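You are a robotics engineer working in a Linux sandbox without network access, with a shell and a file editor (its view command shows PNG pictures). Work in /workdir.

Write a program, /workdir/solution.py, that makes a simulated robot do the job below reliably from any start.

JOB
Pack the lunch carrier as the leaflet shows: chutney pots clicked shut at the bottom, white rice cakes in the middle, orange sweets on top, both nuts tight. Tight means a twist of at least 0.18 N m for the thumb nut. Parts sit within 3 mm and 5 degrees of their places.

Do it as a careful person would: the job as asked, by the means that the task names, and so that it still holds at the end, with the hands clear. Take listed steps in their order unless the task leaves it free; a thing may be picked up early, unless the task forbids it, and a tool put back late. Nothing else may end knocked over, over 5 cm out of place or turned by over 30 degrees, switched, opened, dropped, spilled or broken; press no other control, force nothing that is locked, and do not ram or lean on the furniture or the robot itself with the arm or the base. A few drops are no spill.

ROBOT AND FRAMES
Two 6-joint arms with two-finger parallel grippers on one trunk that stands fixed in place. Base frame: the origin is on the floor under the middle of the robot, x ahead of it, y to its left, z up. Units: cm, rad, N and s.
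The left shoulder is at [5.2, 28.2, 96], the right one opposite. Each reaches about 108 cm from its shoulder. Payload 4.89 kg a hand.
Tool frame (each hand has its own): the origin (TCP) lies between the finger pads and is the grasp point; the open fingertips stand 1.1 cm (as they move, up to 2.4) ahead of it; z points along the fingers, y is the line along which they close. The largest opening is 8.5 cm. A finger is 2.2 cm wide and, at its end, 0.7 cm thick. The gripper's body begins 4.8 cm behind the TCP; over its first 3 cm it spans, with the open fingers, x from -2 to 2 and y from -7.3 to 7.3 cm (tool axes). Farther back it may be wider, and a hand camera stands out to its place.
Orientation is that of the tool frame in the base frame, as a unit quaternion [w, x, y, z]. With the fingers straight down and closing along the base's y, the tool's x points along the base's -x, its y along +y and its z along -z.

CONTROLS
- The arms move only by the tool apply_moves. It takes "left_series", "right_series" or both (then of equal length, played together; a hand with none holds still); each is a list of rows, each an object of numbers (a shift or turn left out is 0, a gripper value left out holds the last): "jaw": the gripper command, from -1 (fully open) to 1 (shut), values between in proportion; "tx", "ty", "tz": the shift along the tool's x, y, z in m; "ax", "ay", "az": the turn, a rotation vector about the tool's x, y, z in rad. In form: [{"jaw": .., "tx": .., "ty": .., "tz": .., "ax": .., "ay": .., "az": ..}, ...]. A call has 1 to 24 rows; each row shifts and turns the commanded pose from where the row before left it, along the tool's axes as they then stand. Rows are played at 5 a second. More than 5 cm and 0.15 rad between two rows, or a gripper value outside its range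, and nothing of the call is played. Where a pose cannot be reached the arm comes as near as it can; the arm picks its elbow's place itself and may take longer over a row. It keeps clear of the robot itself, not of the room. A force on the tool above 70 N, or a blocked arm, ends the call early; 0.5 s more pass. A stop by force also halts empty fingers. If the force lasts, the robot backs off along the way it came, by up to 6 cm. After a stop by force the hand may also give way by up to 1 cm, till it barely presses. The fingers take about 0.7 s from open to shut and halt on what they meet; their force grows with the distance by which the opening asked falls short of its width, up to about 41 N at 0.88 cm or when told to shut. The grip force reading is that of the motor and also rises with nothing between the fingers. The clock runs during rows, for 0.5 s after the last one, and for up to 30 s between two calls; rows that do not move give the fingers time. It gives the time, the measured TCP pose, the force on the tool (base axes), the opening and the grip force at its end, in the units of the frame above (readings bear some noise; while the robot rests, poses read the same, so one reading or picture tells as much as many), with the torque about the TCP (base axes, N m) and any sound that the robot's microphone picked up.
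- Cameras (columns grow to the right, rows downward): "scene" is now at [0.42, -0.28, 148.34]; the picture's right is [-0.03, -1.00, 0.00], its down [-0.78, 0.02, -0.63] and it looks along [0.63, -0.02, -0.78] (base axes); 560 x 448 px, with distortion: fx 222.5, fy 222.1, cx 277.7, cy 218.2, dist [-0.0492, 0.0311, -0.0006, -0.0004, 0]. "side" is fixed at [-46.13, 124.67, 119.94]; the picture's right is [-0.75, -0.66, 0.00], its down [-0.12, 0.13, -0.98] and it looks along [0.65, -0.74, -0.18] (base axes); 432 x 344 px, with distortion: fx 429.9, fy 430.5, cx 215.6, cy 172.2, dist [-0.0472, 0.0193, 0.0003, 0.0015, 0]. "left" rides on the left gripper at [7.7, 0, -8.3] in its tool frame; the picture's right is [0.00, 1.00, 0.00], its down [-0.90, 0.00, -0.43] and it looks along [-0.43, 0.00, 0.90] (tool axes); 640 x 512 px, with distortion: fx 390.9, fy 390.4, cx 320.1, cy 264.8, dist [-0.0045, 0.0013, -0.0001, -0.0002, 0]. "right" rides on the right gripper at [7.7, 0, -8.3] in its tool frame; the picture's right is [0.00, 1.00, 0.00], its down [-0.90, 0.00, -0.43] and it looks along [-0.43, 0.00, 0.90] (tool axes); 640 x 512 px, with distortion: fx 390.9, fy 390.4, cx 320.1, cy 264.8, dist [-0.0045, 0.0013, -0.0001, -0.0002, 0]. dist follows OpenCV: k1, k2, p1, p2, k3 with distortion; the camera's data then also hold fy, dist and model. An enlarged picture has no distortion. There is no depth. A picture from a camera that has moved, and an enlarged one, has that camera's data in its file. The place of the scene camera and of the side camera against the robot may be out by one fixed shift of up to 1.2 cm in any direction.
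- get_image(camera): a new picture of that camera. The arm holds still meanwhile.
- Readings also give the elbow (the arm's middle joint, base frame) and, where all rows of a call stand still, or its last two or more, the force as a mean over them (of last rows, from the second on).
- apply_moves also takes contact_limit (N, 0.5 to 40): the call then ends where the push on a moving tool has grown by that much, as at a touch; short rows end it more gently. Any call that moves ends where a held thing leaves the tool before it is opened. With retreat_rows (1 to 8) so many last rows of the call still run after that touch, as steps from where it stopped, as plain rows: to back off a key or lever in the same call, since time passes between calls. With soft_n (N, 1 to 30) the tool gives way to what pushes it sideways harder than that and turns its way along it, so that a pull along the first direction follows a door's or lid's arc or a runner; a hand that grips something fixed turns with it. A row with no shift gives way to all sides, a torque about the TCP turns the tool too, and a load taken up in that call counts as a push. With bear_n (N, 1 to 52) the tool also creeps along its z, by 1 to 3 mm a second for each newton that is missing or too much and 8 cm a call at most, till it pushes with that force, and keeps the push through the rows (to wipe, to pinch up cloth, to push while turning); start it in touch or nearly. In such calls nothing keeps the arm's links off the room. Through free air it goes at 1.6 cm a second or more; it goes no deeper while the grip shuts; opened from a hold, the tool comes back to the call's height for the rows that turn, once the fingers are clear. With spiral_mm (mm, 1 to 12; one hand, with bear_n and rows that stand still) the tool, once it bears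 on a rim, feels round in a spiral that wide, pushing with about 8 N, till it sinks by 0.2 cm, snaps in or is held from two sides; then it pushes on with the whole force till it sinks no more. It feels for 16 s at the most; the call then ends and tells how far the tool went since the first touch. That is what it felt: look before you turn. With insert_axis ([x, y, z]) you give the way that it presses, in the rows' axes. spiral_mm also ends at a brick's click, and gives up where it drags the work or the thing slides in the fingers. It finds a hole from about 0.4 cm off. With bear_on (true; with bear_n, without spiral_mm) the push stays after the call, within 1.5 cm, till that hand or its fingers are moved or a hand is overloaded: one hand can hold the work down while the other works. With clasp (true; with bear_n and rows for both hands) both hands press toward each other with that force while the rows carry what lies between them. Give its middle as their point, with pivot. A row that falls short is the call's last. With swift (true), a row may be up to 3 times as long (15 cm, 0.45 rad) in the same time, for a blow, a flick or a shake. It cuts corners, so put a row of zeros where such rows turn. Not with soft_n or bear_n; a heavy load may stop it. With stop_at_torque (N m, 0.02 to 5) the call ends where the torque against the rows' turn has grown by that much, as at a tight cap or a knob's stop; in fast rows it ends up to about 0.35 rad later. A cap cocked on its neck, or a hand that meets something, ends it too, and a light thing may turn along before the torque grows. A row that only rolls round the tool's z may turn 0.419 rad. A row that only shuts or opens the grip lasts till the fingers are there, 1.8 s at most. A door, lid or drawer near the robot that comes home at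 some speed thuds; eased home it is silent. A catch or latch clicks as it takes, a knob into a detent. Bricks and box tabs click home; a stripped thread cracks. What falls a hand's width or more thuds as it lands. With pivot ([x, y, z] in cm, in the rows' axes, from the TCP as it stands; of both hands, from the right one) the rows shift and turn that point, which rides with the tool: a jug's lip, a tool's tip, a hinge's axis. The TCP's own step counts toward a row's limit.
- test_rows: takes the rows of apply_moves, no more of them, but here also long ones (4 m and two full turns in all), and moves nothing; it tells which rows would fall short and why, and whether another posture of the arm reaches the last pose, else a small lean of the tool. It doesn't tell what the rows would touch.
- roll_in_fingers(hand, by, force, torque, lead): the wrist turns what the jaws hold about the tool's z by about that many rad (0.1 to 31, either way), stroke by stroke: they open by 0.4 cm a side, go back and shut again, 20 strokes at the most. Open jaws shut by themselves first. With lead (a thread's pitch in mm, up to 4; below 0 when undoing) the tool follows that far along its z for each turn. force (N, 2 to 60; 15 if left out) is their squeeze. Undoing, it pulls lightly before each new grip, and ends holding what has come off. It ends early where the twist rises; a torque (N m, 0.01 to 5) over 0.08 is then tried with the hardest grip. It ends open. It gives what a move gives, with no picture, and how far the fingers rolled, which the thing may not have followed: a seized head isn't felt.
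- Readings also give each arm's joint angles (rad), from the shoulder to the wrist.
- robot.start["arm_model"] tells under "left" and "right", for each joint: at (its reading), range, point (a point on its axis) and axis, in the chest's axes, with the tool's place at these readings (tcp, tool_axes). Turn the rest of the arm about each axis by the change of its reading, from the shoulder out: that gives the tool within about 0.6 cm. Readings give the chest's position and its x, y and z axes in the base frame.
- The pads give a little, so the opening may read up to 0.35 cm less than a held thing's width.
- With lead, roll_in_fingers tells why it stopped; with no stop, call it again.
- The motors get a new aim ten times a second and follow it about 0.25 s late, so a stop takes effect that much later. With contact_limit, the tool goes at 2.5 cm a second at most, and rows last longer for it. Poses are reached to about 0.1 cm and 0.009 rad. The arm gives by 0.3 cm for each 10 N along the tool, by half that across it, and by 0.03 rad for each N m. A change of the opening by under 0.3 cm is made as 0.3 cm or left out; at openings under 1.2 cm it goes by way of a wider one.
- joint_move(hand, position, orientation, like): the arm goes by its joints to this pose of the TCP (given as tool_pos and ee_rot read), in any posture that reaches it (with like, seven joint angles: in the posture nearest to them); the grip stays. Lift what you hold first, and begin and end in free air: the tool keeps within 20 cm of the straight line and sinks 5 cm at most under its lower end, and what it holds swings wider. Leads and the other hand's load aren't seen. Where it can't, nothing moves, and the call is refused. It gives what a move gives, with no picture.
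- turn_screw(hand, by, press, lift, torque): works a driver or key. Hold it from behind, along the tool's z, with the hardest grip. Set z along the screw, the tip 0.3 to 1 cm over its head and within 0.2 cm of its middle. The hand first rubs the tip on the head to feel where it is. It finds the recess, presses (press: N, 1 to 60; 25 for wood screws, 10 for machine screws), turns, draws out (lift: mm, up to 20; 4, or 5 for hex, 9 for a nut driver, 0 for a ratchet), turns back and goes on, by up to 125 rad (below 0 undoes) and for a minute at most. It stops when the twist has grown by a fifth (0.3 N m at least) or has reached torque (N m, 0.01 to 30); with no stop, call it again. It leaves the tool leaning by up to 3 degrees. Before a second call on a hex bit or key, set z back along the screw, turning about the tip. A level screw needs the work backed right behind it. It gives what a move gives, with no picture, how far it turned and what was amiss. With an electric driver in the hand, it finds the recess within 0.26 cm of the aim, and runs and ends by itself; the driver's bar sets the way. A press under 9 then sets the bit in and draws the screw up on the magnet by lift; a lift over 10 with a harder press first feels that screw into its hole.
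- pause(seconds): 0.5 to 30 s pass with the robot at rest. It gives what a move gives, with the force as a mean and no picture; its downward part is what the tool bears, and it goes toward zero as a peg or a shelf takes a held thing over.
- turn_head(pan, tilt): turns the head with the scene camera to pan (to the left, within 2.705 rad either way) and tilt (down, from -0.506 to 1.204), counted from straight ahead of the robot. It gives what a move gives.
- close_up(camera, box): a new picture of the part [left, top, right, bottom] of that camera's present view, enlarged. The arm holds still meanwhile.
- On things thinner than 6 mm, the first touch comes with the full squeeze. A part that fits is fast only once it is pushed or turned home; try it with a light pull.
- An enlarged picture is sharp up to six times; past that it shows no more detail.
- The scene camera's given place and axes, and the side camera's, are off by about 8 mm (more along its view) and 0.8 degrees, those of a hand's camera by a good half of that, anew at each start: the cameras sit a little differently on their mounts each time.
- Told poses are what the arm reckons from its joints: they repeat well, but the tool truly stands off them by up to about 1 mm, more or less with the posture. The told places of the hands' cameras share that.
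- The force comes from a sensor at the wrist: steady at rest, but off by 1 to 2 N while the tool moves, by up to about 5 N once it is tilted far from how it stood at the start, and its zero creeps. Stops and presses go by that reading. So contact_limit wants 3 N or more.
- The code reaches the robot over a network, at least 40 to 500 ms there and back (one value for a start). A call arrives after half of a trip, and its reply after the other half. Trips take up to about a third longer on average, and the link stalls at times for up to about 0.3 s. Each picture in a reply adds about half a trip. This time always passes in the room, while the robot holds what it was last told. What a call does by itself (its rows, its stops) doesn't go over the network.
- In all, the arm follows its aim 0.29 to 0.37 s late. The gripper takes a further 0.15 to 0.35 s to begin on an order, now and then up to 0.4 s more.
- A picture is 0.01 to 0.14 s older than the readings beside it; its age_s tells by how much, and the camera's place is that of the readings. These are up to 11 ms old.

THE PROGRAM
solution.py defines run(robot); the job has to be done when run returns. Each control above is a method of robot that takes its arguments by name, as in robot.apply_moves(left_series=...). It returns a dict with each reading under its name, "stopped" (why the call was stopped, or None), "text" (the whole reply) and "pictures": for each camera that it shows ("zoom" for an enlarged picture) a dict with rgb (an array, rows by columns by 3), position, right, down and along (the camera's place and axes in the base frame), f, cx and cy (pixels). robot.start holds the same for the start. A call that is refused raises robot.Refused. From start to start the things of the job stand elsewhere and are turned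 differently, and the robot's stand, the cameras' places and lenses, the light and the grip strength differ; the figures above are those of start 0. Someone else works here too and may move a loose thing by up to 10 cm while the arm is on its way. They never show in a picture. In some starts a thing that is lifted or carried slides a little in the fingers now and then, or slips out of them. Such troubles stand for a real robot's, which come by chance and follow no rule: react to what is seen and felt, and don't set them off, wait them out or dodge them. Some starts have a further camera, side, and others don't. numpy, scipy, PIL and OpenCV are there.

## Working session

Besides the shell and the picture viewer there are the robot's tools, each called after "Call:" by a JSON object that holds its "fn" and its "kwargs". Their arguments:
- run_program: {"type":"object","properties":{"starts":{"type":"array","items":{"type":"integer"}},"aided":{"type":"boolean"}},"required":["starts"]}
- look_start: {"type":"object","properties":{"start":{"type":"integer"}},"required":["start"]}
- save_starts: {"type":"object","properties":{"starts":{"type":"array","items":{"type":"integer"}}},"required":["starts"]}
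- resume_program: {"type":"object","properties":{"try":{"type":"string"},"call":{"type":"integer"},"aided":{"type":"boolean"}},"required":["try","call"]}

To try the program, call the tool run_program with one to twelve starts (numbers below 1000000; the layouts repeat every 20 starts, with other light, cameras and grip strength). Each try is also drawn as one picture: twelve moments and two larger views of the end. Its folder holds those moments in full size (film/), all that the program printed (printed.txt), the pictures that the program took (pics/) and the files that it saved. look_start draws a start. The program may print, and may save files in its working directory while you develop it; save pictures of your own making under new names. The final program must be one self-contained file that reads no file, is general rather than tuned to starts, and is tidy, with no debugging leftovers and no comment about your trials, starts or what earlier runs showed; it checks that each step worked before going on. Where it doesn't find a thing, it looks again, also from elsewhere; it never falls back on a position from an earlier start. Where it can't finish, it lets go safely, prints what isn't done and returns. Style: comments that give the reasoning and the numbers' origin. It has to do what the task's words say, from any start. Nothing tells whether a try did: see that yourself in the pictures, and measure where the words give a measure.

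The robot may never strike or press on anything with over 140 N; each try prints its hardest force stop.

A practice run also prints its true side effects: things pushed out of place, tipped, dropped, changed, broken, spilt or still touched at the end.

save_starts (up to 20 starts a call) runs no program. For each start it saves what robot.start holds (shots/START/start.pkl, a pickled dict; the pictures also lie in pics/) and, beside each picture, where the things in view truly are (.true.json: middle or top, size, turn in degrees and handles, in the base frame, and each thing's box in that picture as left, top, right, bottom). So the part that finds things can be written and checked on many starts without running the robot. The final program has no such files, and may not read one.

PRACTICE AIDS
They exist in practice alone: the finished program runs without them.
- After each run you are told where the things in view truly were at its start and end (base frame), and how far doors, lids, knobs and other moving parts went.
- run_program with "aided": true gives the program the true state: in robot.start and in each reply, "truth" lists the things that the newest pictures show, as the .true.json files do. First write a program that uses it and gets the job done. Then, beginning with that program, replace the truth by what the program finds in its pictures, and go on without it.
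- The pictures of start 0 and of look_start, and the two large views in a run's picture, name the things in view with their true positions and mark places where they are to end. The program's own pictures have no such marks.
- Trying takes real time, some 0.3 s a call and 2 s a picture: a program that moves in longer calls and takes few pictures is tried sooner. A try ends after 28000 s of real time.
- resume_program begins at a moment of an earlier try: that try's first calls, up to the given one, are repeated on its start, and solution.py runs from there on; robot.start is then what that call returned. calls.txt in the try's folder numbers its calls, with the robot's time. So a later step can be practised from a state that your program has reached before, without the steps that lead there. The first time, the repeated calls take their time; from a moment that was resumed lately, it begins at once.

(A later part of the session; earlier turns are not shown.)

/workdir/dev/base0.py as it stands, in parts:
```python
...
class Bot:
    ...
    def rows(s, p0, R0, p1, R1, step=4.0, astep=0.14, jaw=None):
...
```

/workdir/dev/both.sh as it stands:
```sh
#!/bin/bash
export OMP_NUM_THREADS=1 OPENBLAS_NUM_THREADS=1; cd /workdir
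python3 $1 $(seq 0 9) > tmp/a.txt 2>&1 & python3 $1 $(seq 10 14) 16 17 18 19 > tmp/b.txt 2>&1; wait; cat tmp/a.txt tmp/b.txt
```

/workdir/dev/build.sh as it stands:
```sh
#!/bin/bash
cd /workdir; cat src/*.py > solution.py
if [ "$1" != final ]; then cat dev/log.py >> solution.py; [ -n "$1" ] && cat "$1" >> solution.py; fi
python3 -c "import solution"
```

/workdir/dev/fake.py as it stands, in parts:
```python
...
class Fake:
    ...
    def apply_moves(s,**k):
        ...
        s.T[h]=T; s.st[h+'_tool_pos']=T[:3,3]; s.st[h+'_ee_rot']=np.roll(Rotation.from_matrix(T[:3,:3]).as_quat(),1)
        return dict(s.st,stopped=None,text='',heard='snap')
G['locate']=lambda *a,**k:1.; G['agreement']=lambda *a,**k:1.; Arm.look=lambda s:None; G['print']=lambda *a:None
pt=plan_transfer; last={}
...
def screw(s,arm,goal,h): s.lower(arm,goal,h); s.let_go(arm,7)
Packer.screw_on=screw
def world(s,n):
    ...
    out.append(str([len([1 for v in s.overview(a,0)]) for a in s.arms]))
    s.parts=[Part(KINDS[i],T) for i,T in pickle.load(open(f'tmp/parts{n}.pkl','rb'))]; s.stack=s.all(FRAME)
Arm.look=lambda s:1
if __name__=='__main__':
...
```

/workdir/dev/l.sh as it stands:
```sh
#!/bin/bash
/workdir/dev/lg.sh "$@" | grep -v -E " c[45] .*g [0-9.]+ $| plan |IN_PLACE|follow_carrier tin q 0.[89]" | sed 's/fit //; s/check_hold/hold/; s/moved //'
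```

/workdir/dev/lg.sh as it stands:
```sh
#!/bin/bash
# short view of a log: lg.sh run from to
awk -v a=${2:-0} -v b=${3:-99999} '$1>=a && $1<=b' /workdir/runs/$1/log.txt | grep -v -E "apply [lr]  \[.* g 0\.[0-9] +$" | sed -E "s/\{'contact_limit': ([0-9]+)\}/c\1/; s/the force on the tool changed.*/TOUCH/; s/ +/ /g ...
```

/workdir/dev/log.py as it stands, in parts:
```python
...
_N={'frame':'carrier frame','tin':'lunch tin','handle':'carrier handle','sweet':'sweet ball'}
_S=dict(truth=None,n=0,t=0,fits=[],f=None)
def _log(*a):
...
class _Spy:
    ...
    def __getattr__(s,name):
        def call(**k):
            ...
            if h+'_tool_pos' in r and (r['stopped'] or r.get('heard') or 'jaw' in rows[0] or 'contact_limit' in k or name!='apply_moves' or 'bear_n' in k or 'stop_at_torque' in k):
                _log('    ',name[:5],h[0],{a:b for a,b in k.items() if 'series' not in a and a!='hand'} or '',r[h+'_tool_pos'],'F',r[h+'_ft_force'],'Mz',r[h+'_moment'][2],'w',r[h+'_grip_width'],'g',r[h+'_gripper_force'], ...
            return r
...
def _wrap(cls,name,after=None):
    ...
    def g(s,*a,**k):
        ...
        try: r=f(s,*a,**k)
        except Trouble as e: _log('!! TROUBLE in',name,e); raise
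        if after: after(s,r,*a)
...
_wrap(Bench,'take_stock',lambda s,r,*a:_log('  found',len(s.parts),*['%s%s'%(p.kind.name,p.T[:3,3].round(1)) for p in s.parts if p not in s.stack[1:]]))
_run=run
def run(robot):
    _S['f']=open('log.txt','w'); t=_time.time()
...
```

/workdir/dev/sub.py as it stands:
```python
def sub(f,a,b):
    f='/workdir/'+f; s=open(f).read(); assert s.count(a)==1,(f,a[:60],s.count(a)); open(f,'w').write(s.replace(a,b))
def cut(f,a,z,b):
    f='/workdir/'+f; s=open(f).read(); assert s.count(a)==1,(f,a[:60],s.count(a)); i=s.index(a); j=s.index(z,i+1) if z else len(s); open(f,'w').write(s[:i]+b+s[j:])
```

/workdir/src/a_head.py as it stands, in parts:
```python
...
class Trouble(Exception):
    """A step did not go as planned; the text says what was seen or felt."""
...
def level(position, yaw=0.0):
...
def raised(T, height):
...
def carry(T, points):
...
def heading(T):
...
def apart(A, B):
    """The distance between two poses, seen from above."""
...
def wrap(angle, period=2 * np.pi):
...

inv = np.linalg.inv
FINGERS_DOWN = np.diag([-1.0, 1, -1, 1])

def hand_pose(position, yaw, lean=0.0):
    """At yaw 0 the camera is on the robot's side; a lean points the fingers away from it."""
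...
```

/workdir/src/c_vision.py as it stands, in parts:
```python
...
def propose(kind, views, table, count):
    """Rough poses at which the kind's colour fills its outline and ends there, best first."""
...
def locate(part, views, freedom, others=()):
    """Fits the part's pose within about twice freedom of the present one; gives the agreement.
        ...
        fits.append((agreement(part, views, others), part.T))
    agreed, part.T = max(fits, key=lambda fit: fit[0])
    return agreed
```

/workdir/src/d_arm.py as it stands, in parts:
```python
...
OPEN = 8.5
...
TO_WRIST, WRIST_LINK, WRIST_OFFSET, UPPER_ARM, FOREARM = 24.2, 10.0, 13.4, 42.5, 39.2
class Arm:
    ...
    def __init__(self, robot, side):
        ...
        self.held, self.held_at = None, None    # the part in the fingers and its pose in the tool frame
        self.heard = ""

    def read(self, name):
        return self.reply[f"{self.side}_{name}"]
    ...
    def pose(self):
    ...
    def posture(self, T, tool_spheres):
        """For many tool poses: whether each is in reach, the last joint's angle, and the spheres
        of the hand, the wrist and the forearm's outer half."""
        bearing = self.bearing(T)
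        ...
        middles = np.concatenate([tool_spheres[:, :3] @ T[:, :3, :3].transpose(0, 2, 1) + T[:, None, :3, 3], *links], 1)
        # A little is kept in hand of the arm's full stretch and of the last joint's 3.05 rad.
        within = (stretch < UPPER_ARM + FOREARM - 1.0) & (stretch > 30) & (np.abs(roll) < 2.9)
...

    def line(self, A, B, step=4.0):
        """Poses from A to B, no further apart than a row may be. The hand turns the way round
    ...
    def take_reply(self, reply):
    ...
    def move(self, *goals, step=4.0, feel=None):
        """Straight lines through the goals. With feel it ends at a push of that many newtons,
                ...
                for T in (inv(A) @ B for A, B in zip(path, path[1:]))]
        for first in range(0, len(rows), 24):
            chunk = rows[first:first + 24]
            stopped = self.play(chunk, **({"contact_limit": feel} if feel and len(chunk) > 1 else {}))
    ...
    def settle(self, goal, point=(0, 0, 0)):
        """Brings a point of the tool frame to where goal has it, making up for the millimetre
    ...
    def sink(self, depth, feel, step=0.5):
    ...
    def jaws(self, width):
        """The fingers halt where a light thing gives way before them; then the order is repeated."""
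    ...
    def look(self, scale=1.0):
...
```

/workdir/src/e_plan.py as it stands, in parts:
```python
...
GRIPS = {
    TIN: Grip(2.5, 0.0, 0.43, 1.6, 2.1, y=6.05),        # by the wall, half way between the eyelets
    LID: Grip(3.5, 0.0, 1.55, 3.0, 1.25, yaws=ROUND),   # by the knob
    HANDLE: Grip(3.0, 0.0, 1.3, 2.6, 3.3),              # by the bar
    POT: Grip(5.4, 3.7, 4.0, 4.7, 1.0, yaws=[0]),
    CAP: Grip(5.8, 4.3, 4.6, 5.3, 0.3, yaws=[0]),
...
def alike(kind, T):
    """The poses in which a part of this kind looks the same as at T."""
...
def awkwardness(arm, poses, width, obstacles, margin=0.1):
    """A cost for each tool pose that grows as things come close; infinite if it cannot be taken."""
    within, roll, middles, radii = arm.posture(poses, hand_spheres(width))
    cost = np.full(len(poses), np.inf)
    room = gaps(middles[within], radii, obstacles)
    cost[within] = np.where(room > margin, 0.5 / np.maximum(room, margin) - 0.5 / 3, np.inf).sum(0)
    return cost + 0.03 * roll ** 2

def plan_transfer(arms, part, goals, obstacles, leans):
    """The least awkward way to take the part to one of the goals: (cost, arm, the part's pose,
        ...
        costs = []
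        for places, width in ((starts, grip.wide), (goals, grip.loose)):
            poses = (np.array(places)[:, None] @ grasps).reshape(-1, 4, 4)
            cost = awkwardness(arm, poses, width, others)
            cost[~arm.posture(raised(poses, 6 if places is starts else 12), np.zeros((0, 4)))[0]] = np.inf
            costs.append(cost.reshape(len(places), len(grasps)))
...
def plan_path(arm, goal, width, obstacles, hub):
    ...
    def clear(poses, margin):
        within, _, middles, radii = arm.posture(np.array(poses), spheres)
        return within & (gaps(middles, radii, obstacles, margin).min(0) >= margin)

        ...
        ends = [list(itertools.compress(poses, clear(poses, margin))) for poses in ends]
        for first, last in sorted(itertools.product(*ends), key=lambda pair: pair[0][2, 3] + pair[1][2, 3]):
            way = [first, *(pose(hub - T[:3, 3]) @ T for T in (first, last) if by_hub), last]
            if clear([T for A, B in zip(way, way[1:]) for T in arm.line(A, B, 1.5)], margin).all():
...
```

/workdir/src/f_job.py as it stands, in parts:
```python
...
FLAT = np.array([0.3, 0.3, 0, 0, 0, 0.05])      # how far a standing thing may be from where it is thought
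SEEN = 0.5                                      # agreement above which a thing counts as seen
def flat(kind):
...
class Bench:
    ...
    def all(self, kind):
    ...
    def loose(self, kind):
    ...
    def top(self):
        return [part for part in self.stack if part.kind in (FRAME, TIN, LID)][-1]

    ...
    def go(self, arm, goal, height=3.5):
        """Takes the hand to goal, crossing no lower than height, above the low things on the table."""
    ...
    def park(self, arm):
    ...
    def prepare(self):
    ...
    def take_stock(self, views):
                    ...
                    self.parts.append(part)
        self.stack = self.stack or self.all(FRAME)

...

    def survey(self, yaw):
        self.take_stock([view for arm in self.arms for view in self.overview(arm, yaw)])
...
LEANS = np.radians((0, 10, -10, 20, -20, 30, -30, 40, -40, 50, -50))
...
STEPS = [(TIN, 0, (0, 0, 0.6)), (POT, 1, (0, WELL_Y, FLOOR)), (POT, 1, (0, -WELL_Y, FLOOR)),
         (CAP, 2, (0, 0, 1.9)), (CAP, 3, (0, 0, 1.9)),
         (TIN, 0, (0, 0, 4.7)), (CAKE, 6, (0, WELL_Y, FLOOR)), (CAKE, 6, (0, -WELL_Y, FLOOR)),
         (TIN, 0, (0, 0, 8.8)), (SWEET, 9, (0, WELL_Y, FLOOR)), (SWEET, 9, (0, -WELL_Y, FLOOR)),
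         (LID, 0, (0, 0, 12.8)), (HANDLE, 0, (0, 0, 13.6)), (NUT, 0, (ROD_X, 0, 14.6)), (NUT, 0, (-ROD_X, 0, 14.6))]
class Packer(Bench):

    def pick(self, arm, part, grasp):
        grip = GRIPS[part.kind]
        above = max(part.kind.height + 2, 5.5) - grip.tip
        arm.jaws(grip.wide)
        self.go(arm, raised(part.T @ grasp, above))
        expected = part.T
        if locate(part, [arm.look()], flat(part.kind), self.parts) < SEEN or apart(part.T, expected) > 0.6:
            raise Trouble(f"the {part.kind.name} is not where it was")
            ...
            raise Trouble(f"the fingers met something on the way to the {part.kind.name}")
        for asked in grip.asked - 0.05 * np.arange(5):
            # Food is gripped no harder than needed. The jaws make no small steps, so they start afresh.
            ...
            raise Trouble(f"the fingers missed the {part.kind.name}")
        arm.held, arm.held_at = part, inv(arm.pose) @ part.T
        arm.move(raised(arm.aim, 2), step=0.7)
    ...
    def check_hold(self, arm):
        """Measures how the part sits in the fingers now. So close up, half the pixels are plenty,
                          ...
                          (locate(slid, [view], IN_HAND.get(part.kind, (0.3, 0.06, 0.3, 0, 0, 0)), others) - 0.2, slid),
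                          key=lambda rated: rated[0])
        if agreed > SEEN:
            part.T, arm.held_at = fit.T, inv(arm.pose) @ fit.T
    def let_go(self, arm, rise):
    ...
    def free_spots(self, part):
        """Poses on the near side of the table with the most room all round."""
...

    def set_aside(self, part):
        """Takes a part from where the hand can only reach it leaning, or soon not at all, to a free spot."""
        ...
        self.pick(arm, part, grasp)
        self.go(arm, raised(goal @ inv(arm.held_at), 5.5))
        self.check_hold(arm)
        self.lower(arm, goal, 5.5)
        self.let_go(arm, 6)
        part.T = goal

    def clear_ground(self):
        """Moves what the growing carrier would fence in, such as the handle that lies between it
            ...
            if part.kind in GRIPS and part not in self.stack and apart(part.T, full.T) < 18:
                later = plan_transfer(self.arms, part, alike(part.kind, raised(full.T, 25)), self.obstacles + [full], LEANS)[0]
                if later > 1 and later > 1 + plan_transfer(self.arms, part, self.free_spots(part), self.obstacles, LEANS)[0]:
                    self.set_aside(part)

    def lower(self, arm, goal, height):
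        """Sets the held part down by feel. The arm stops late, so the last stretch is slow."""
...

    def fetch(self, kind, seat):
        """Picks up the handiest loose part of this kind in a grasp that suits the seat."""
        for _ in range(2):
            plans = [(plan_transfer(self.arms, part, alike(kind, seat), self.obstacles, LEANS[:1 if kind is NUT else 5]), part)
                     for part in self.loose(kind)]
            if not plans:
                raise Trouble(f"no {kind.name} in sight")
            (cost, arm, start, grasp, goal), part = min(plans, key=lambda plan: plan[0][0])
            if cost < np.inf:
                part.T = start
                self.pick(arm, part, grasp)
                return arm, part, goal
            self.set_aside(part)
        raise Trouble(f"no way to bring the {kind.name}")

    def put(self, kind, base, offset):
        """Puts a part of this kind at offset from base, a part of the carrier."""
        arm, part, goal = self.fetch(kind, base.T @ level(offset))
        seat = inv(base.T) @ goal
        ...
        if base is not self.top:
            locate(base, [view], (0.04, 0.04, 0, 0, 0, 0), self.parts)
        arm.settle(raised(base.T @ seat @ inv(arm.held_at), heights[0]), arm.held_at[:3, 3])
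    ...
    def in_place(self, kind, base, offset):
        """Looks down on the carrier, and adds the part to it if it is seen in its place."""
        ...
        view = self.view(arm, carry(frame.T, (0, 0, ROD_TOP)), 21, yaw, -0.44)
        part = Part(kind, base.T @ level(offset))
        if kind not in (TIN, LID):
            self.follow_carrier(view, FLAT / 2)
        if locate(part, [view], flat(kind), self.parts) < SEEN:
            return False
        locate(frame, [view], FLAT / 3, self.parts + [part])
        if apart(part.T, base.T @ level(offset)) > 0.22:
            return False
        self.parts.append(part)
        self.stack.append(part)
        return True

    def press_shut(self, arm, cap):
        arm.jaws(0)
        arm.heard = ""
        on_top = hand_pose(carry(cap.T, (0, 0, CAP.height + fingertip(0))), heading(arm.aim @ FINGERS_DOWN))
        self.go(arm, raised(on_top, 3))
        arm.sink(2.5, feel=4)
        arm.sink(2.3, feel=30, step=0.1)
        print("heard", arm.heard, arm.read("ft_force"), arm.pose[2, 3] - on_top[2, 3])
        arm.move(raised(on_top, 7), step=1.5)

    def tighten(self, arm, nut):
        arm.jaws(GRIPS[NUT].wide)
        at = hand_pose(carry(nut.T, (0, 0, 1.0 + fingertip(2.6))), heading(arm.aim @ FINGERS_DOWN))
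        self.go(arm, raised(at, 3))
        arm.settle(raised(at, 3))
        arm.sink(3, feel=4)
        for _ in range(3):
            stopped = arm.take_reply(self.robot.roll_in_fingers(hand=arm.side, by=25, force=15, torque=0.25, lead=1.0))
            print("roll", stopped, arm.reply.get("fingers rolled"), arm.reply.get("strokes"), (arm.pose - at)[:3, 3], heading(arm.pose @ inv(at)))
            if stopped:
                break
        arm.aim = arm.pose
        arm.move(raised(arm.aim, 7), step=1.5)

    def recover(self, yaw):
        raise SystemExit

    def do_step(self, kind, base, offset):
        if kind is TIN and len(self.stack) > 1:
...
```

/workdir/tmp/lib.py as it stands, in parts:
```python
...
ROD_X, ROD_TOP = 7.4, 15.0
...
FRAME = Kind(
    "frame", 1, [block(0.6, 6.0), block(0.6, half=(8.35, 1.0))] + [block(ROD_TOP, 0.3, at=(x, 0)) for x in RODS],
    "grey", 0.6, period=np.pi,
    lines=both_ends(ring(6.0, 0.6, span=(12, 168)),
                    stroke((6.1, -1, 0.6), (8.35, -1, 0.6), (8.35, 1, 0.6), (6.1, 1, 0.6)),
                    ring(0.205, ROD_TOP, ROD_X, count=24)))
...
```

```bash
cd /workdir && python3 - <<'EOF'
import sys; sys.path.insert(0,'dev')
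from sub import *
f='src/f_job.py'
sub(f,'''        return [part for part in self.stack if part.kind in (FRAME, TIN, LID)][-1]''','''        """The uppermost part that is threaded on both rods, or the frame."""
        return [part for part in self.stack if part.kind.period][-1]''')
cut(f,'''        self.stack = self.stack or self.all(FRAME)''','    def survey(','''        if not self.stack:
            if not self.all(FRAME):
                raise Trouble("the frame is not in sight")
            # The far rod is counted first: it gets the nut that its arm can reach.
            self.stack = self.all(FRAME)
            self.top.T = level(self.top.T[:3, 3], wrap(heading(self.top.T), np.pi))

    def find_carrier(self, views):
        """Finds it by its uppermost disc, which may be one that has just slid down the rods."""
        discs = [part for part in self.stack if part.kind in (FRAME, TIN, LID)][-1:]
        discs += [Part(kind, self.stack[0].T @ level(offset))
                  for kind, _, offset in STEPS[len(self.stack) - 1:][:1] if kind in (TIN, LID)]
        rated = [(SEEN, None)]
        for disc in discs:
            shelf = Part(self.table.kind, raised(self.table.T, disc.T[2, 3] - self.table.T[2, 3]))
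            for _, T in [(0, disc.T)] + propose(disc.kind, views, shelf, 5):
                # A moved carrier is taken to have turned by less than a quarter turn.
                found = Part(disc.kind, level(T[:3, 3], heading(disc.T) + wrap(heading(T) - heading(disc.T), np.pi)))
                rated.append((locate(found, views, FLAT), found.T @ inv(disc.T)))
        shift = max(rated, key=first)[1]
        if shift is None:
            raise Trouble("the carrier is not in sight")
        self.shift_carrier(shift)

    def shift_carrier(self, shift):
        for part in self.stack:
            part.T = shift @ part.T

    def see(self, part, view, freedom, needed=SEEN):
        """Whether the part is seen near its supposed pose; if so, that is brought up to date."""
        supposed = part.T
        if locate(part, [view], freedom, self.parts) > needed:
            return True
        part.T = supposed
        return False

    def follow_carrier(self, view, freedom):
        """Brings the pose of the whole carrier up to date by a close picture of its top part."""
        top, supposed = self.top, self.top.T
        if not self.see(top, view, freedom):
            raise Trouble("the carrier is not where it was")
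        shift, top.T = top.T @ inv(supposed), supposed
        self.shift_carrier(shift)

''')
sub('src/a_head.py','''inv = np.linalg.inv
''','''def first(items):
    return items[0]


inv = np.linalg.inv
''')
sub('src/c_vision.py','key=lambda fit: fit[0]','key=first')
sub('src/e_plan.py','''        for first, last in sorted(itertools.product(*ends), key=lambda pair: pair[0][2, 3] + pair[1][2, 3]):
            way = [first, *(pose(hub - T[:3, 3]) @ T for T in (first, last) if by_hub), last]''','''        for up, over in sorted(itertools.product(*ends), key=lambda pair: pair[0][2, 3] + pair[1][2, 3]):
            way = [up, *(pose(hub - T[:3, 3]) @ T for T in (up, over) if by_hub), over]''')
sub('src/d_arm.py','''        for first in range(0, len(rows), 24):
            chunk = rows[first:first + 24]''','''        for chunk in (rows[k:k + 24] for k in range(0, len(rows), 24)):''')
sub(f,'''),
                          key=lambda rated: rated[0])''','), key=first)')
sub(f,'''        expected = part.T
        if locate(part, [arm.look()], flat(part.kind), self.parts) < SEEN or apart(part.T, expected) > 0.6:''','''        supposed = part.T
        if not self.see(part, arm.look(), flat(part.kind)) or apart(part.T, supposed) > 0.6:''')
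sub(f,'''    def pick(self, arm, part, grasp):
''','''    def reach(self, arm, part, grasp):
        """Brings the open fingers round the part, after a last look from just above it."""
''')
sub(f,'''        for asked in grip.asked - ''','''
    def pick(self, arm, part, grasp):
        grip = GRIPS[part.kind]
        self.reach(arm, part, grasp)
        for asked in grip.asked - ''')
sub(f,'arm.held, arm.held_at = part, inv(arm.pose) @ part.T','arm.held, arm.held_at, arm.taken_from = part, inv(arm.pose) @ part.T, part.T')
sub('src/d_arm.py','''        self.heard = ""

''','''        self.taken_from = None                  # and the pose at which it was picked up
        self.heard = ""

''')
sub(f,'''        self.go(arm, raised(goal @ inv(arm.held_at), 5.5))
        self.check_hold(arm)
        self.lower(arm, goal, 5.5)
        self.let_go(arm, 6)
        part.T = goal
''','''        self.set_down(arm, goal)

    def set_down(self, arm, goal):
        part = arm.held
        self.go(arm, raised(goal @ inv(arm.held_at), 5.5))
        self.check_hold(arm)
        self.lower(arm, goal, 5.5)
        self.let_go(arm, 6)
        part.T = goal
''')
sub(f,'''            locate(base, [view], (0.04, 0.04, 0, 0, 0, 0), self.parts)''','''            self.see(base, view, (0.05, 0.05, 0, 0, 0, 0), needed=0.7)''')
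cut(f,'''        part = Part(kind, base.T @ level(offset))
        if kind not in''',None,'''        part = Part(kind, base.T @ level(offset))
        if not kind.period:
            self.follow_carrier(view, FLAT / 2)
        if not self.see(part, view, flat(kind)):
            return False
        self.parts.append(part)
        self.see(frame, view, FLAT / 3, needed=0.7)     # the eyelets have a millimetre of play on the rods
        if apart(part.T, base.T @ level(offset)) < 0.22 or base is frame:
            self.stack.append(part)
        return part in self.stack

    def press_shut(self, arm, cap):
        arm.jaws(0)
        on_top = hand_pose(carry(cap.T, (0, 0, CAP.height + fingertip(0))), heading(arm.aim @ FINGERS_DOWN))
        self.go(arm, raised(on_top, 3))
        arm.settle(raised(on_top, 0.6))
        for force, depth in ((25, 2.2), (40, 3.2)):
            arm.sink(depth, feel=force, step=0.1)
            arm.move(raised(on_top, 0.6), step=0.5)
            if "snap" in arm.heard:
                return
        raise Trouble("the pot lid did not click")

    def turn_nut(self, nut, angle):
        """Screws the nut down by this angle, or until it is tight; tells whether it is."""
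        cost, arm, nut.T, grasp, _ = plan_transfer(self.arms, nut, alike(NUT, nut.T), self.obstacles, [0])
        self.reach(arm, nut, grasp)
        stopped = None
        while angle > 1 and not stopped:
            stopped = arm.take_reply(self.robot.roll_in_fingers(hand=arm.side, by=min(angle, 30), torque=0.25, lead=1.0))
            rolled = arm.reply["fingers rolled"]
            angle, nut.T = angle - rolled, raised(nut.T, -0.1 * rolled / (2 * np.pi))
        arm.aim = arm.pose
        arm.move(raised(arm.aim, 5), step=1.5)
        return bool(stopped) and "torque asked" in stopped

    def recover(self, attempt):
        """Empties the hand, putting back what it holds, and looks at everything afresh."""
        arm = self.busy
        if arm.held and abs(arm.width - GRIPS[arm.held.kind].width) < 0.2:
            self.set_down(arm, arm.taken_from)
        else:
            arm.held = None
            arm.jaws(min(arm.width + 1, OPEN))
            arm.move(raised(arm.aim, 3), step=1.0)
        self.survey(0.8 * (attempt % 3 - 1))

    def do_step(self, kind, base, offset):
        for attempt in range(4):
            try:
                if attempt:
                    self.recover(attempt)
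                    if self.in_place(kind, base, offset):
                        break
                if kind is TIN and len(self.stack) > 1:
                    self.clear_ground()
                self.put(kind, base, offset)
                if self.in_place(kind, base, offset):
                    break
                raise Trouble(f"the {kind.name} is not in its place")
            except Trouble as trouble:
                print(f"{trouble}; looking again")
        else:
            raise Trouble(f"the {kind.name} could not be put on")
        if kind is CAP:
            self.press_shut(self.busy, self.stack[-1])
        if kind is NUT:
            self.turn_nut(self.stack[-1], 32)

    def pack(self):
        self.prepare()
        for kind, base, offset in STEPS[len(self.stack) - 1:]:
            for arm in self.arms:
                arm.heard = ""
            self.do_step(kind, self.stack[base], offset)
        for nut in self.stack[:-3:-1]:
            print("tight", self.turn_nut(nut, 25))
        self.park(self.busy)


def run(robot):
    Packer(robot).pack()
''')
sub('src/e_plan.py','raised(poses, 6 if places is starts else 12)','raised(poses, 6 if places is starts or part.kind is NUT else 12)')
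sub('dev/log.py','''_run=run
''','''def print(*a,**k):
    import builtins
    if 'file' in k: return builtins.print(*a,**k)
    builtins.print(_S['n'],*a); _log('!! PRINT',*a)
_run=run
''')
sub('dev/log.py',"r.get('heard') or '',","r.get('heard') or r.get('fingers rolled') or '',")
EOF
echo "_resume('025_start0',419)" > tmp/r.py; dev/build.sh tmp/r.py
```

```text
(no output)
```

Call:
{"fn": "resume_program", "kwargs": {"try": "025_start0", "call": 419, "aided": true}}

```text
start 0: the program ran to its end; ended at 1209 s after 113 calls; force stops 0; side effects: none; picture: runs/026_start0/film.png
truly, at the start (base frame, cm): carrier frame middle [72.5, -3.2, 81.5], turned -44.0 degrees; lunch tin middle [58.4, -14.7, 76.2], turned 44.0 degrees; lunch tin middle [45.0, -0.1, 76.2], turned -42.0 degrees; lunch tin middle [58.4, 11.1, 76.2], turned -41.0 degrees; carrier lid middle [96.8, -18.9, 75.2], turned -46.0 degrees; carrier handle middle [78.7, 4.2, 76.6], turned -43.0 degrees; chutney pot middle [75.0, -27.2, 75.7], turned -43.0 degrees; rice cake middle [77.8, -32.8, 75.6], turned 138.0 degrees; sweet ball middle [79.2, -43.6, 75.6], turned 32.0 degrees; chutney pot middle [77.4, -21.5, 75.7], turned 138.0 degrees; rice cake middle [83.2, -26.8, 75.6], turned 138.0 degrees; sweet ball middle [90.2, -32.8, 76.0], turned -122.0 degrees; pot lid middle [83.3, -13.0, 74.6], turned 128.0 degrees; thumb nut middle [66.0, 26.7, 74.9], turned -93.0 degrees; pot lid middle [88.9, -7.6, 74.6], turned 161.0 degrees; thumb nut middle [65.8, 18.8, 74.9], turned 71.0 degrees
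truly, at the end (base frame, cm): carrier frame middle [72.5, -3.3, 81.5], turned -46.0 degrees; lunch tin middle [72.5, -3.2, 76.8], turned -46.0 degrees; lunch tin middle [72.5, -3.2, 80.9], turned -45.0 degrees; lunch tin middle [72.4, -3.2, 85.0], turned -45.0 degrees; carrier lid middle [72.4, -3.2, 88.0], turned -46.0 degrees; carrier handle middle [72.5, -3.2, 90.2], turned -47.0 degrees; thumb nut middle [77.6, -8.6, 88.9], turned 99.0 degrees; thumb nut middle [67.3, 2.0, 88.9], turned 35.0 degrees; light switch rocker middle [69.6, 48.4, 119.3], turned to 7.0 degrees (shut -7.0, open 7.0)
truly, parts that move: light switch rocker turns from -7 (shut) to 7 (open) degrees: 7 at the start, 7 to 7 on the way, 7 at the end; kettle lid turns from 0 (shut) to 82 (open) degrees: -0 at the start, -0 to -0 on the way, -0 at the end
521 tight True
531 tight True
```

```bash
cd /workdir && R=$(ls runs | tail -1); dev/l.sh $R | grep -v " hold " | head -150; python3 dev/tr.py $R 440 | cut -c1-250
```

```text
419 DO_STEP thumb nut frame
422 see thumb nut q 0.76 [-0.03 0.01 0] err [-0.06 -0.02 0.13]
427 l [65.73 18.76 77.42] F [-0.1 -1.2 0.5] w 2.57 g 20.0 
432 see handle q 0.92 [0.07 0 0] err [-0.01 0.02 0.13] yaw 0.0
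432 see frame q 0.74 [0.02 0.02 0] err [-0.03 -0.02 0.08] yaw -0.6
442 l c3 [67.25 1.98 92.01] F [-0.7 -1.3 0.8] w 2.51 g 19.4 TOUCH
447 see handle q 0.77 [-0.03 0 0] [0 0 0.1] err [0.01 0 0.13] yaw 0.1
447 see thumb nut q 0.87 [-0.06 0.02 0] err [0.04 -0.08 0.13]
447 see frame q 1.00 [0 -0.01 0] [0 0 0.1] err [0 -0.04 0.08] yaw -0.4
450 see thumb nut q 0.71 [-0.07 0 0] err [-0.01 -0.03 0.13]
455 roll_ l {'by': 30 'torque': 0.25 'lead': 1.0} [67.2 2.06 91.77] F [0.1 -1.6 0.5] w 3.83 g 0.1 17.977 
456 roll_ l {'by': 14.023 'torque': 0.25 'lead': 1.0} [67.28 2.02 91.54] F [-0.1 -1.3 0.6] w 3.83 g 0.0 14.032 
457 DO_STEP thumb nut frame
457 SET_ASIDE thumb nut
460 see thumb nut q 0.63 [-0.02 0.04 0] err [-0.02 -0.05 0.13]
465 l [65.98 26.62 77.42] F [0.2 -1.9 0.4] w 2.61 g 24.2 
472 l c3 [46.19 2.88 77.39] F [0.2 -1.1 0.3] w 2.61 g 24.2 TOUCH
478 see thumb nut q 0.67 [0.03 -0.11 0] err [0.02 -0.09 0.13]
482 r [46.25 2.84 77.38] F [0.8 -0.5 0.5] w 2.51 g 18.6 
487 see handle q 0.78 [0.04 -0.06 0] [0 0 -0.6] err [-0.07 -0.03 0.13] yaw 0.5
487 see frame q 0.55 [0.08 0.03 0] err [0.04 -0.03 0.08] yaw -0.0
497 r c3 [77.71 -8.4 91.96] F [0.2 -0.9 -0.3] w 2.51 g 18.9 TOUCH
502 see handle q 0.61 [-0.04 -0.04 0] [0 0 -0.3] err [0.08 -0.03 0.13] yaw 0.2
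502 see thumb nut q 0.71 [0.03 0 0] err [0.03 0.02 0.13]
502 see frame q 0.00 [0 0 0] err [0.07 0.03 0.08] yaw -0.4
505 see thumb nut q 0.72 [-0.01 -0.02 0] err [0 0.01 0.13]
510 roll_ r {'by': 30 'torque': 0.25 'lead': 1.0} [77.75 -8.37 91.73] F [0.9 0.1 -0.6] w 3.83 g 0.1 17.279 
511 roll_ r {'by': 14.721 'torque': 0.25 'lead': 1.0} [77.74 -8.5 91.56] F [0.5 -0.4 -0.2] w 3.83 g 0.1 14.731 
515 see thumb nut q 0.70 [0.03 -0.07 0] err [-0.02 -0.06 0.12]
520 roll_ r {'by': 25 'torque': 0.25 'lead': 1.0} [77.69 -8.55 91.33] F [0.4 0.1 -0.4] w 3.83 g 0.1 6.475 the twist at the wrist rose to the torque asked fo
521 !! PRINT tight True
525 see thumb nut q 0.75 [0.03 -0.11 0] err [-0.02 0.02 0.12]
530 roll_ l {'by': 25 'torque': 0.25 'lead': 1.0} [67.31 2.07 91.43] F [-1.4 -0.4 0.2] w 3.83 g 0.0 4.904 the twist at the wrist rose to the torque asked fo
531 !! PRINT tight True
532 real 794 s
447_left nut (67.2, 2.0, 89.5) t0 y34
460_left frame (72.4, -3.1, 81.5) t0 y-45; tin (72.5, -3.1, 76.8) t0 y-45; tin (72.4, -3.1, 80.9) t0 y-45; tin (72.4, -3.1, 85.0) t0 y-45; lid (72.4, -3.0, 88.0) t0 y-45; handle (72.6, -3.1, 90.2) t0 y-45; ball (70.2, -5.2, 84.8) t0 y27; nut (67.2, 2
467_left nut (66.0, 26.6, 76.9) t0 y-93
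469_left nut (46.2, 2.9, 80.4) t0 y-123
478_right nut (46.2, 2.9, 74.9) t0 y-123
484_right nut (46.2, 2.8, 76.9) t0 y-123
486_right nut (77.8, -8.2, 92.4) t0 y153
492_right nut (77.8, -8.4, 90.6) t0 y152
502_right frame (72.5, -3.2, 81.5) t0 y-45; tin (72.4, -3.1, 80.9) t0 y-44; lid (72.4, -3.1, 88.0) t0 y-45; handle (72.5, -3.1, 90.2) t0 y-45; ball (70.2, -5.3, 84.8) t0 y28; nut (77.7, -8.4, 89.5) t0 y152
515_right tin (72.6, -3.1, 76.8) t0 y-45; tin (72.5, -3.2, 80.9) t0 y-45; tin (72.4, -3.2, 85.0) t0 y-45; handle (72.4, -3.1, 90.2) t0 y-46; ball (70.3, -5.3, 84.8) t0 y27; nut (77.7, -8.4, 89.0) t0 y117; nut (67.3, 2.0, 89.0) t0 y-3
525_left frame (72.5, -3.3, 81.5) t0 y-46; tin (72.6, -3.2, 76.8) t0 y-46; tin (72.5, -3.3, 80.9) t0 y-45; tin (72.4, -3.3, 85.0) t0 y-45; lid (72.5, -3.2, 88.0) t0 y-46; handle (72.5, -3.3, 90.3) t0 y-47; ball (70.3, -5.4, 84.9) t0 y27; nut (77.7, -
```

View /workdir/runs/026_start0/film.png

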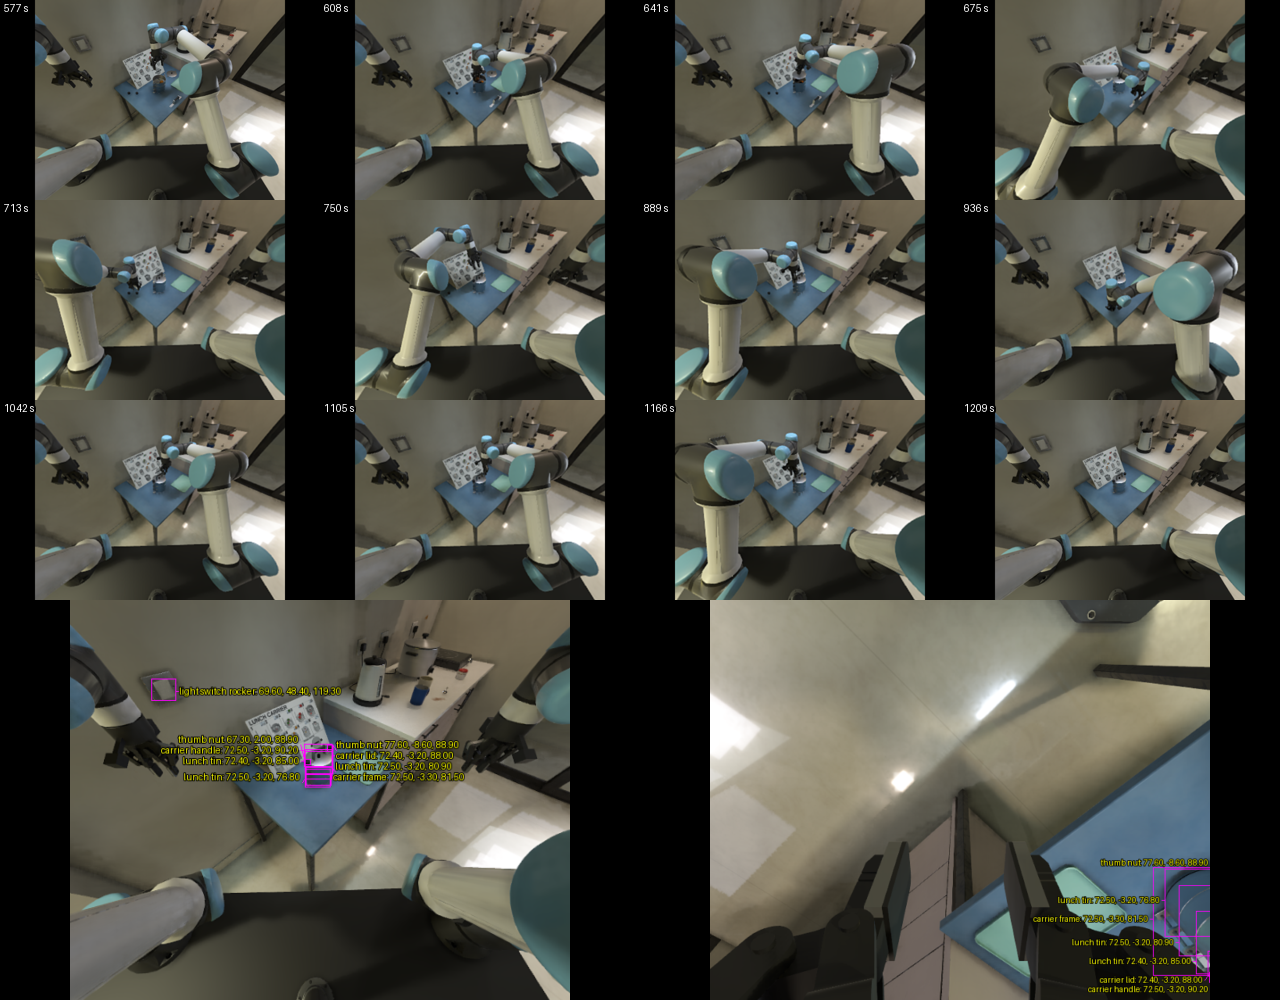

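```bash
cd /workdir && python3 - <<'EOF'
import sys; sys.path.insert(0,'dev')
from sub import *
f='dev/fake.py'
sub(f,"        return dict(s.st,stopped=None,text='',heard='snap')","""        s.st[h+'_gripper_force']=5
        return dict(s.st,stopped=None,text='',heard='snap')
    def roll_in_fingers(s,**k): return dict(s.st,stopped='torque asked' if k['by']==25 else None,text='',**{'fingers rolled':min(k['by'],18 if k['by']!=25 else 6)})""")
sub(f,"Arm.look=lambda s:1","Arm.look=lambda s,*a:1")
sub(f,"G['print']=lambda *a:None","G['print']=lambda *a:out.append(str(a[0])) if a[0]!='tight' else 0")
sub(f,"Packer.screw_on=screw","def rec(s,*a): raise KeyError\nPacker.recover=rec")
sub(f,"except Trouble as e","except (Trouble,KeyError) as e")
sub('dev/log.py','''_run=run
''','''def _report(truth):
    by=lambda n:[t for t in truth if t['name']==n]
    P=lambda t:level(t['centre'],np.radians(t['yaw']))
    if not by('carrier frame'): return 'no frame'
    F=P(by('carrier frame')[0])@level((0,0,-7.5)); out=[]
    for t in truth:
        k=[k for k in GRIPS if _N.get(k.name,k.name)==t['name']]
        if not k: continue
        k=k[0]; c=carry(inv(F),t['centre'])-(0,0,k.height/2); seats=[np.zeros(3)]
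        for kk,b,o in STEPS: seats.append(seats[b]+o)
        d=min((c-s+(0,0,{NUT:.6,CAP:.1}.get(k,0)) for s,st in zip(seats[1:],STEPS) if st[0] is k),key=np.linalg.norm)
        out.append('%s %.2f%s'%(k.name.split()[-1],np.linalg.norm(d),'/t%d'%t['tilt'] if t['tilt'] else ''))
    return ' '.join(out)
_pa=Packer.pack
def _pack(s):
    r=_pa(s)
    if 'truth' in s.robot.start and len(s.stack)>12:
        T=[]; a=s.arms[1]; c=carry(s.stack[0].T,(0,0,6))
        for yaw,lean in ((-.7,.44),(.3,.44),(1.3,.44),(.3,-.44)):
            v=s.view(a,c,36,yaw,lean)
            for tr in (v.truth,s.robot.get_image(camera='scene')['truth'] if lean<0 else []):
                T=[u for u in T if not any(u['name']==t['name'] and np.linalg.norm(np.subtract(u['centre'],t['centre']))<1.5 for t in tr)]+list(tr)
        print('END',_report(T))
    return r
Packer.pack=_pack
_run=run
''')
EOF
dev/both.sh dev/fake.py 2>&1 | sed 's/-0 /0 /g' | cut -c1-330
```

```text
0 [4, 4]|tin R0 0.2|pot R0 1.4|pot R0 1.2|lid R0 2.4|lid R0 2.5|*hand L0 1.0|tin L0 0.2|cake R0 2.0|cake R0 2.0|tin L0 0.2|swee R0 2.0|swee R0 2.1|lid R10 1.1|hand L0 0.1|nut L0 0.8|*nut L0 0.7|nut R0 0.8 rows 2043 4s
1 [4, 4]|tin L0 0.2|pot R0 1.2|pot R0 1.5|lid R0 2.4|lid R0 2.6|*hand L0 0.4|tin L0 0.2|cake R0 2.0|cake R0 2.0|tin L0 0.2|swee R0 1.5|*swee R40 4.9|swee R0 1.3|lid R10 1.1|hand L0 0.1|nut L0 0.8|nut R0 0.8 rows 2092 5s
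2 [4, 4]|tin R0 0.2|pot R0 1.3|pot R0 1.6|lid R0 2.4|lid R0 2.5|*hand L0 0.3|tin L0 0.2|cake R0 2.0|cake R0 2.0|tin L0 0.2|swee R0 1.5|swee R0 1.7|lid R10 1.1|hand L0 0.1|nut L0 1.2|nut L0 3.5|no clear way for the left arm; looking again|TROUBLE  rows 1748 4s
3 [4, 4]|tin L0 0.2|pot R0 1.3|pot R0 1.9|lid R0 2.3|lid R0 2.5|tin L0 0.2|cake R0 2.0|cake R0 2.2|tin L0 0.2|swee R0 1.5|swee R10 5.1|lid R0 0.5|hand L10 1.4|nut L0 0.8|nut R0 1.0 rows 1951 4s
4 [4, 4]|tin L0 0.2|pot L0 1.3|pot R0 1.2|lid R0 2.4|lid R0 2.5|*hand L0 0.1|tin L0 0.2|cake R0 2.0|cake R0 2.1|tin L0 0.2|swee R0 1.5|swee R0 1.5|lid R0 0.5|hand L0 0.1|nut L0 0.8|nut L0 1.0 rows 2004 4s
5 [4, 4]|tin L0 0.2|pot R0 1.5|pot R0 1.8|lid R0 2.4|lid R0 2.3|*hand L0 1.8|tin L0 0.2|cake R0 2.0|cake R0 2.0|tin L0 0.2|swee R0 1.5|swee R10 2.9|lid R0 0.5|hand L0 0.1|nut L0 0.9|nut L0 1.3 rows 1992 5s
6 [4, 4]|tin L0 0.2|pot R0 1.3|pot R0 1.3|lid R0 2.4|lid R0 2.5|*hand L0 0.0|tin L0 0.2|cake R0 2.0|cake R0 2.2|tin L0 0.2|swee R0 1.6|swee R0 1.6|lid R0 0.5|hand L0 0.1|nut L0 0.8|nut L0 0.8 rows 1974 4s
7 [4, 4]|tin R0 0.2|pot R0 1.3|pot R0 1.7|lid R0 2.3|lid R0 2.4|*hand L0 0.7|tin L0 0.2|cake R0 2.0|cake R0 2.0|tin L0 0.2|swee R0 2.0|swee R10 3.2|lid R10 1.1|hand L0 0.1|nut L0 0.8|nut L0 1.1 rows 1983 4s
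8 [4, 4]|tin L0 0.2|pot R0 1.3|pot R0 1.7|lid R0 2.4|lid R0 2.6|*hand L0 0.8|tin L0 0.2|cake R0 2.0|cake R0 2.0|tin L0 0.2|swee R0 1.5|swee R0 1.5|lid R10 1.1|hand L0 0.1|nut L0 0.8|nut R0 0.8 rows 1991 4s
9 [4, 4]|tin L0 0.2|pot R0 1.3|pot R0 1.6|lid R0 2.4|lid R0 2.4|*hand L0 0.2|tin L0 0.2|cake R0 2.0|cake R0 2.0|tin L0 0.2|swee R0 1.5|swee R-10 3.4|lid R10 1.1|hand L0 0.1|nut L0 0.8|nut L0 0.9|no clear way for the left arm; looking again|TROUBLE  rows 1879 4s
10 [4, 4]|tin R0 0.2|pot R0 1.3|pot R0 1.3|lid R0 2.3|lid L-10 3.0|*hand L0 0.1|tin L0 0.2|cake R0 2.0|cake R0 2.0|tin L0 0.2|swee R0 1.5|swee R0 1.5|lid R10 1.1|hand L0 0.1|nut L0 0.8|nut L0 0.8 rows 1928 4s
11 [4, 4]|tin L0 0.2|pot R0 1.3|pot R0 1.7|lid R0 2.6|lid R20 9.8|tin L0 0.2|cake R0 2.0|cake R0 2.0|tin L0 0.2|swee R0 1.5|swee R10 3.0|*lid R40 3.2|lid R0 0.5|hand L0 0.3|nut R0 0.8|*nut R-10 1.6|nut R0 0.8 rows 2330 7s
12 [4, 4]|tin L0 0.2|pot R0 1.5|pot R0 1.7|lid R0 2.4|lid R0 2.4|*hand L0 0.3|tin L0 0.2|cake R0 2.0|cake R0 2.0|tin L0 0.2|swee R0 1.5|swee R10 3.6|lid R0 0.5|hand L0 0.1|nut L0 0.8|nut L0 0.8 rows 1966 5s
13 [4, 4]|tin L0 0.2|pot R0 1.3|pot R0 1.5|lid L0 2.4|lid R0 2.5|*hand L0 0.1|tin L0 0.2|cake R0 2.0|cake R0 2.0|tin L0 0.2|swee R0 1.6|swee R10 3.1|lid R20 1.8|hand L0 0.1|nut L0 0.8|nut L0 0.9 rows 2093 4s
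14 [4, 4]|tin L0 0.2|pot R0 2.1|pot R0 2.1|lid R0 2.3|lid R0 2.4|*hand L0 0.0|tin L0 0.2|cake R0 2.0|cake R0 2.0|tin L0 0.2|swee R0 1.5|swee R0 1.9|lid R0 0.5|hand L0 0.1|nut L0 0.8|nut L0 1.1 rows 1954 4s
16 [4, 4]|tin L0 0.2|pot R0 1.5|pot R0 1.6|lid R0 2.3|lid R0 2.3|*hand L0 0.6|tin L0 0.2|cake R0 2.0|cake R0 2.1|tin L0 0.2|swee R0 2.1|swee R0 2.2|lid R10 1.1|hand L0 0.3|nut L0 0.8|*nut L10 1.8|nut L0 0.8 rows 2089 4s
17 [3, 3]|tin L0 0.2|pot R0 1.4|pot R0 1.3|lid R0 2.4|lid R20 9.9|*hand L0 0.0|tin L0 0.2|cake R0 2.0|cake R0 2.0|tin L0 0.2|swee R0 1.5|swee R10 3.2|lid R20 1.8|hand L0 0.1|nut L0 0.8|*nut L20 2.1|nut R0 0.8 rows 2090 4s
18 [4, 4]|tin L0 0.2|pot R0 1.3|pot R0 1.3|lid R0 2.4|lid R0 2.4|*hand L0 0.3|tin L0 0.2|cake R0 2.0|cake R0 2.0|tin L0 0.2|swee R0 2.6|swee R10 3.1|lid R10 1.1|hand L0 0.1|nut L0 0.8|*nut L0 0.7|nut R0 0.8 rows 2121 4s
19 [4, 4]|tin L0 0.2|pot R0 1.2|pot R0 1.3|lid R0 2.4|lid R0 2.3|*hand L0 0.1|tin L0 0.2|cake R0 2.0|cake R0 2.0|tin L0 0.2|swee R0 2.8|swee R10 3.4|lid R0 0.5|hand L0 0.1|nut L0 0.8|nut L0 0.8 rows 1956 4s
```

```bash
cd /workdir && python3 - <<'EOF'
import sys; sys.path.insert(0,'dev')
from sub import *
f='src/d_arm.py'
sub(f,'''"""For many tool poses: whether each is in reach, the last joint's angle, and the spheres
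        of the hand, the wrist and the forearm's outer half."""''','''"""For many tool poses: the reach that is left (negative if none), the last joint's angle,
        and the spheres of the hand, the wrist and the forearm's outer half."""''')
cut(f,"        # A little is kept in hand","    def line(",'''        # The last joint stops at 3.05 rad.
        spare = np.where((stretch > 30) & (np.abs(roll) < 2.9), UPPER_ARM + FOREARM - stretch, -1)
        return spare, roll, middles, np.r_[tool_spheres[:, 3], np.full(12, 4.6)]

''')
f='src/e_plan.py'
sub(f,'''    within, roll, middles, radii = arm.posture(poses, hand_spheres(width))
    cost = np.full(len(poses), np.inf)
''','''    spare, roll, middles, radii = arm.posture(poses, hand_spheres(width))
    cost, within = np.full(len(poses), np.inf), spare > 1
''')
sub(f,'return cost + 0.03 * roll ** 2','return cost + 0.03 * roll ** 2 + 0.2 * np.maximum(5 - spare, 0)')
sub(f,'cost[~arm.posture(raised(poses, 6 if places is starts or part.kind is NUT else 12), np.zeros((0, 4)))[0]] = np.inf',
'cost[arm.posture(raised(poses, rise), np.zeros((0, 4)))[0] < 1] = np.inf')
sub(f,'for places, width in ((starts, grip.wide), (goals, grip.loose)):','for places, width, rise in ((starts, grip.wide, 6), (goals, grip.loose, 17 if part.kind is TIN else 8)):')
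sub(f,'''        within, _, middles, radii = arm.posture(np.array(poses), spheres)
        return within & ''','''        spare, _, middles, radii = arm.posture(np.array(poses), spheres)
        return (spare > 0.4) & ''')
f='src/f_job.py'
cut(f,'    def fetch(','    def put(','''    def fetch(self, kind, seat):
        """Picks up the handiest loose part of this kind in a grasp that suits the seat. Where that
        is hard, the part is set down on a free spot first, and taken anew."""
        for last_chance in (False, True):
            plans = [(*plan_transfer(self.arms, part, alike(kind, seat), self.obstacles, LEANS[:5]), part)
                     for part in self.loose(kind)]
            if not plans:
                raise Trouble(f"no {kind.name} in sight")
            cost, arm, start, grasp, goal, part = min(plans, key=first)
            if cost < 4 or last_chance or not self.set_aside(part, cost - 1):
                break
        if np.isinf(cost):
            raise Trouble(f"no way to bring the {kind.name}")
        part.T = start
        self.pick(arm, part, grasp)
        return arm, part, goal

''')
cut(f,'    def set_aside(','    def set_down(','''    def set_aside(self, part, limit):
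        """Takes a part to a free spot, if that is less awkward than limit; tells whether it did."""
        cost, arm, start, grasp, goal = plan_transfer(self.arms, part, self.free_spots(part), self.obstacles, LEANS)
        if cost < limit:
            part.T = start
            self.pick(arm, part, grasp)
            self.set_down(arm, goal)
        return cost < limit

''')
sub(f,'''                if later > 1 and later > 1 + plan_transfer(self.arms, part, self.free_spots(part), self.obstacles, LEANS)[0]:
                    self.set_aside(part)''','''                if later > 1.5:
                    self.set_aside(part, later - 1)''')
sub(f,"raised(full.T, 25)","raised(full.T, ROD_TOP + 3)")
sub('dev/fake.py',"s.stack=s.all(FRAME)","s.stack=s.all(FRAME); s.top.T = level(s.top.T[:3, 3], wrap(heading(s.top.T), np.pi))")
EOF
dev/both.sh dev/fake.py 2>&1 | sed 's/-0 /0 /g; s/|[a-z]* [LR]0 [012]\.[0-9]//g' | cut -c1-330; dev/build.sh
```

```text
0 [4, 4]|*hand L0 1.0|lid R10 1.5 rows 2007 4s
1 [4, 4]|lid R10 2.8|*hand L0 0.4|*swee R40 4.9|lid R10 1.2 rows 2118 4s
2 [4, 4]|*hand L0 0.3|lid R10 1.3|nut L10 1.4 rows 2021 4s
3 [4, 4]|swee R10 4.6|hand L10 1.4 rows 1920 4s
4 [4, 4]|*hand L0 0.1 rows 1961 4s
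5 [4, 4]|*hand L0 1.8|swee R-10 2.9 rows 1973 4s
6 [4, 4]|*hand L0 0.0 rows 1978 3s
7 [4, 4]|*hand L0 0.7|swee R10 3.3|lid R10 1.5 rows 1996 4s
8 [4, 4]|*hand L0 0.8|lid R10 1.3 rows 2030 5s
9 [4, 4]|*hand L0 0.2|swee R-10 3.3|lid R10 1.3 rows 2025 4s
10 [4, 4]|lid L10 3.2|*hand L0 0.1|lid R10 1.6 rows 1925 4s
11 [4, 4]|lid R20 3.6|swee R10 3.4|*lid R40 3.8|nut L-10 1.9 rows 2123 5s
12 [4, 4]|*hand L0 0.3|swee R10 3.7 rows 1996 4s
13 [4, 4]|*hand L0 0.1|swee R10 3.1|lid R20 1.8 rows 2006 4s
14 [4, 4]|*hand L0 0.0 rows 2004 4s
16 [4, 4]|*hand L0 0.6|lid R10 1.2|nut L10 1.8 rows 1963 4s
17 [3, 3]|lid R20 3.8|*hand L0 0.4|swee R10 3.2|lid R20 2.5|nut L10 1.8|nut L20 2.1 rows 2025 4s
18 [4, 4]|*hand L0 0.3|swee R10 3.1|lid R10 1.3 rows 2015 4s
19 [4, 4]|*hand L0 0.1|swee R10 3.4 rows 1973 4s
```

```bash
cd /workdir && echo "Packer.turn_nut=lambda s,*a:True" > tmp/noturn.py; dev/build.sh tmp/noturn.py
```

```text
(no output)
```

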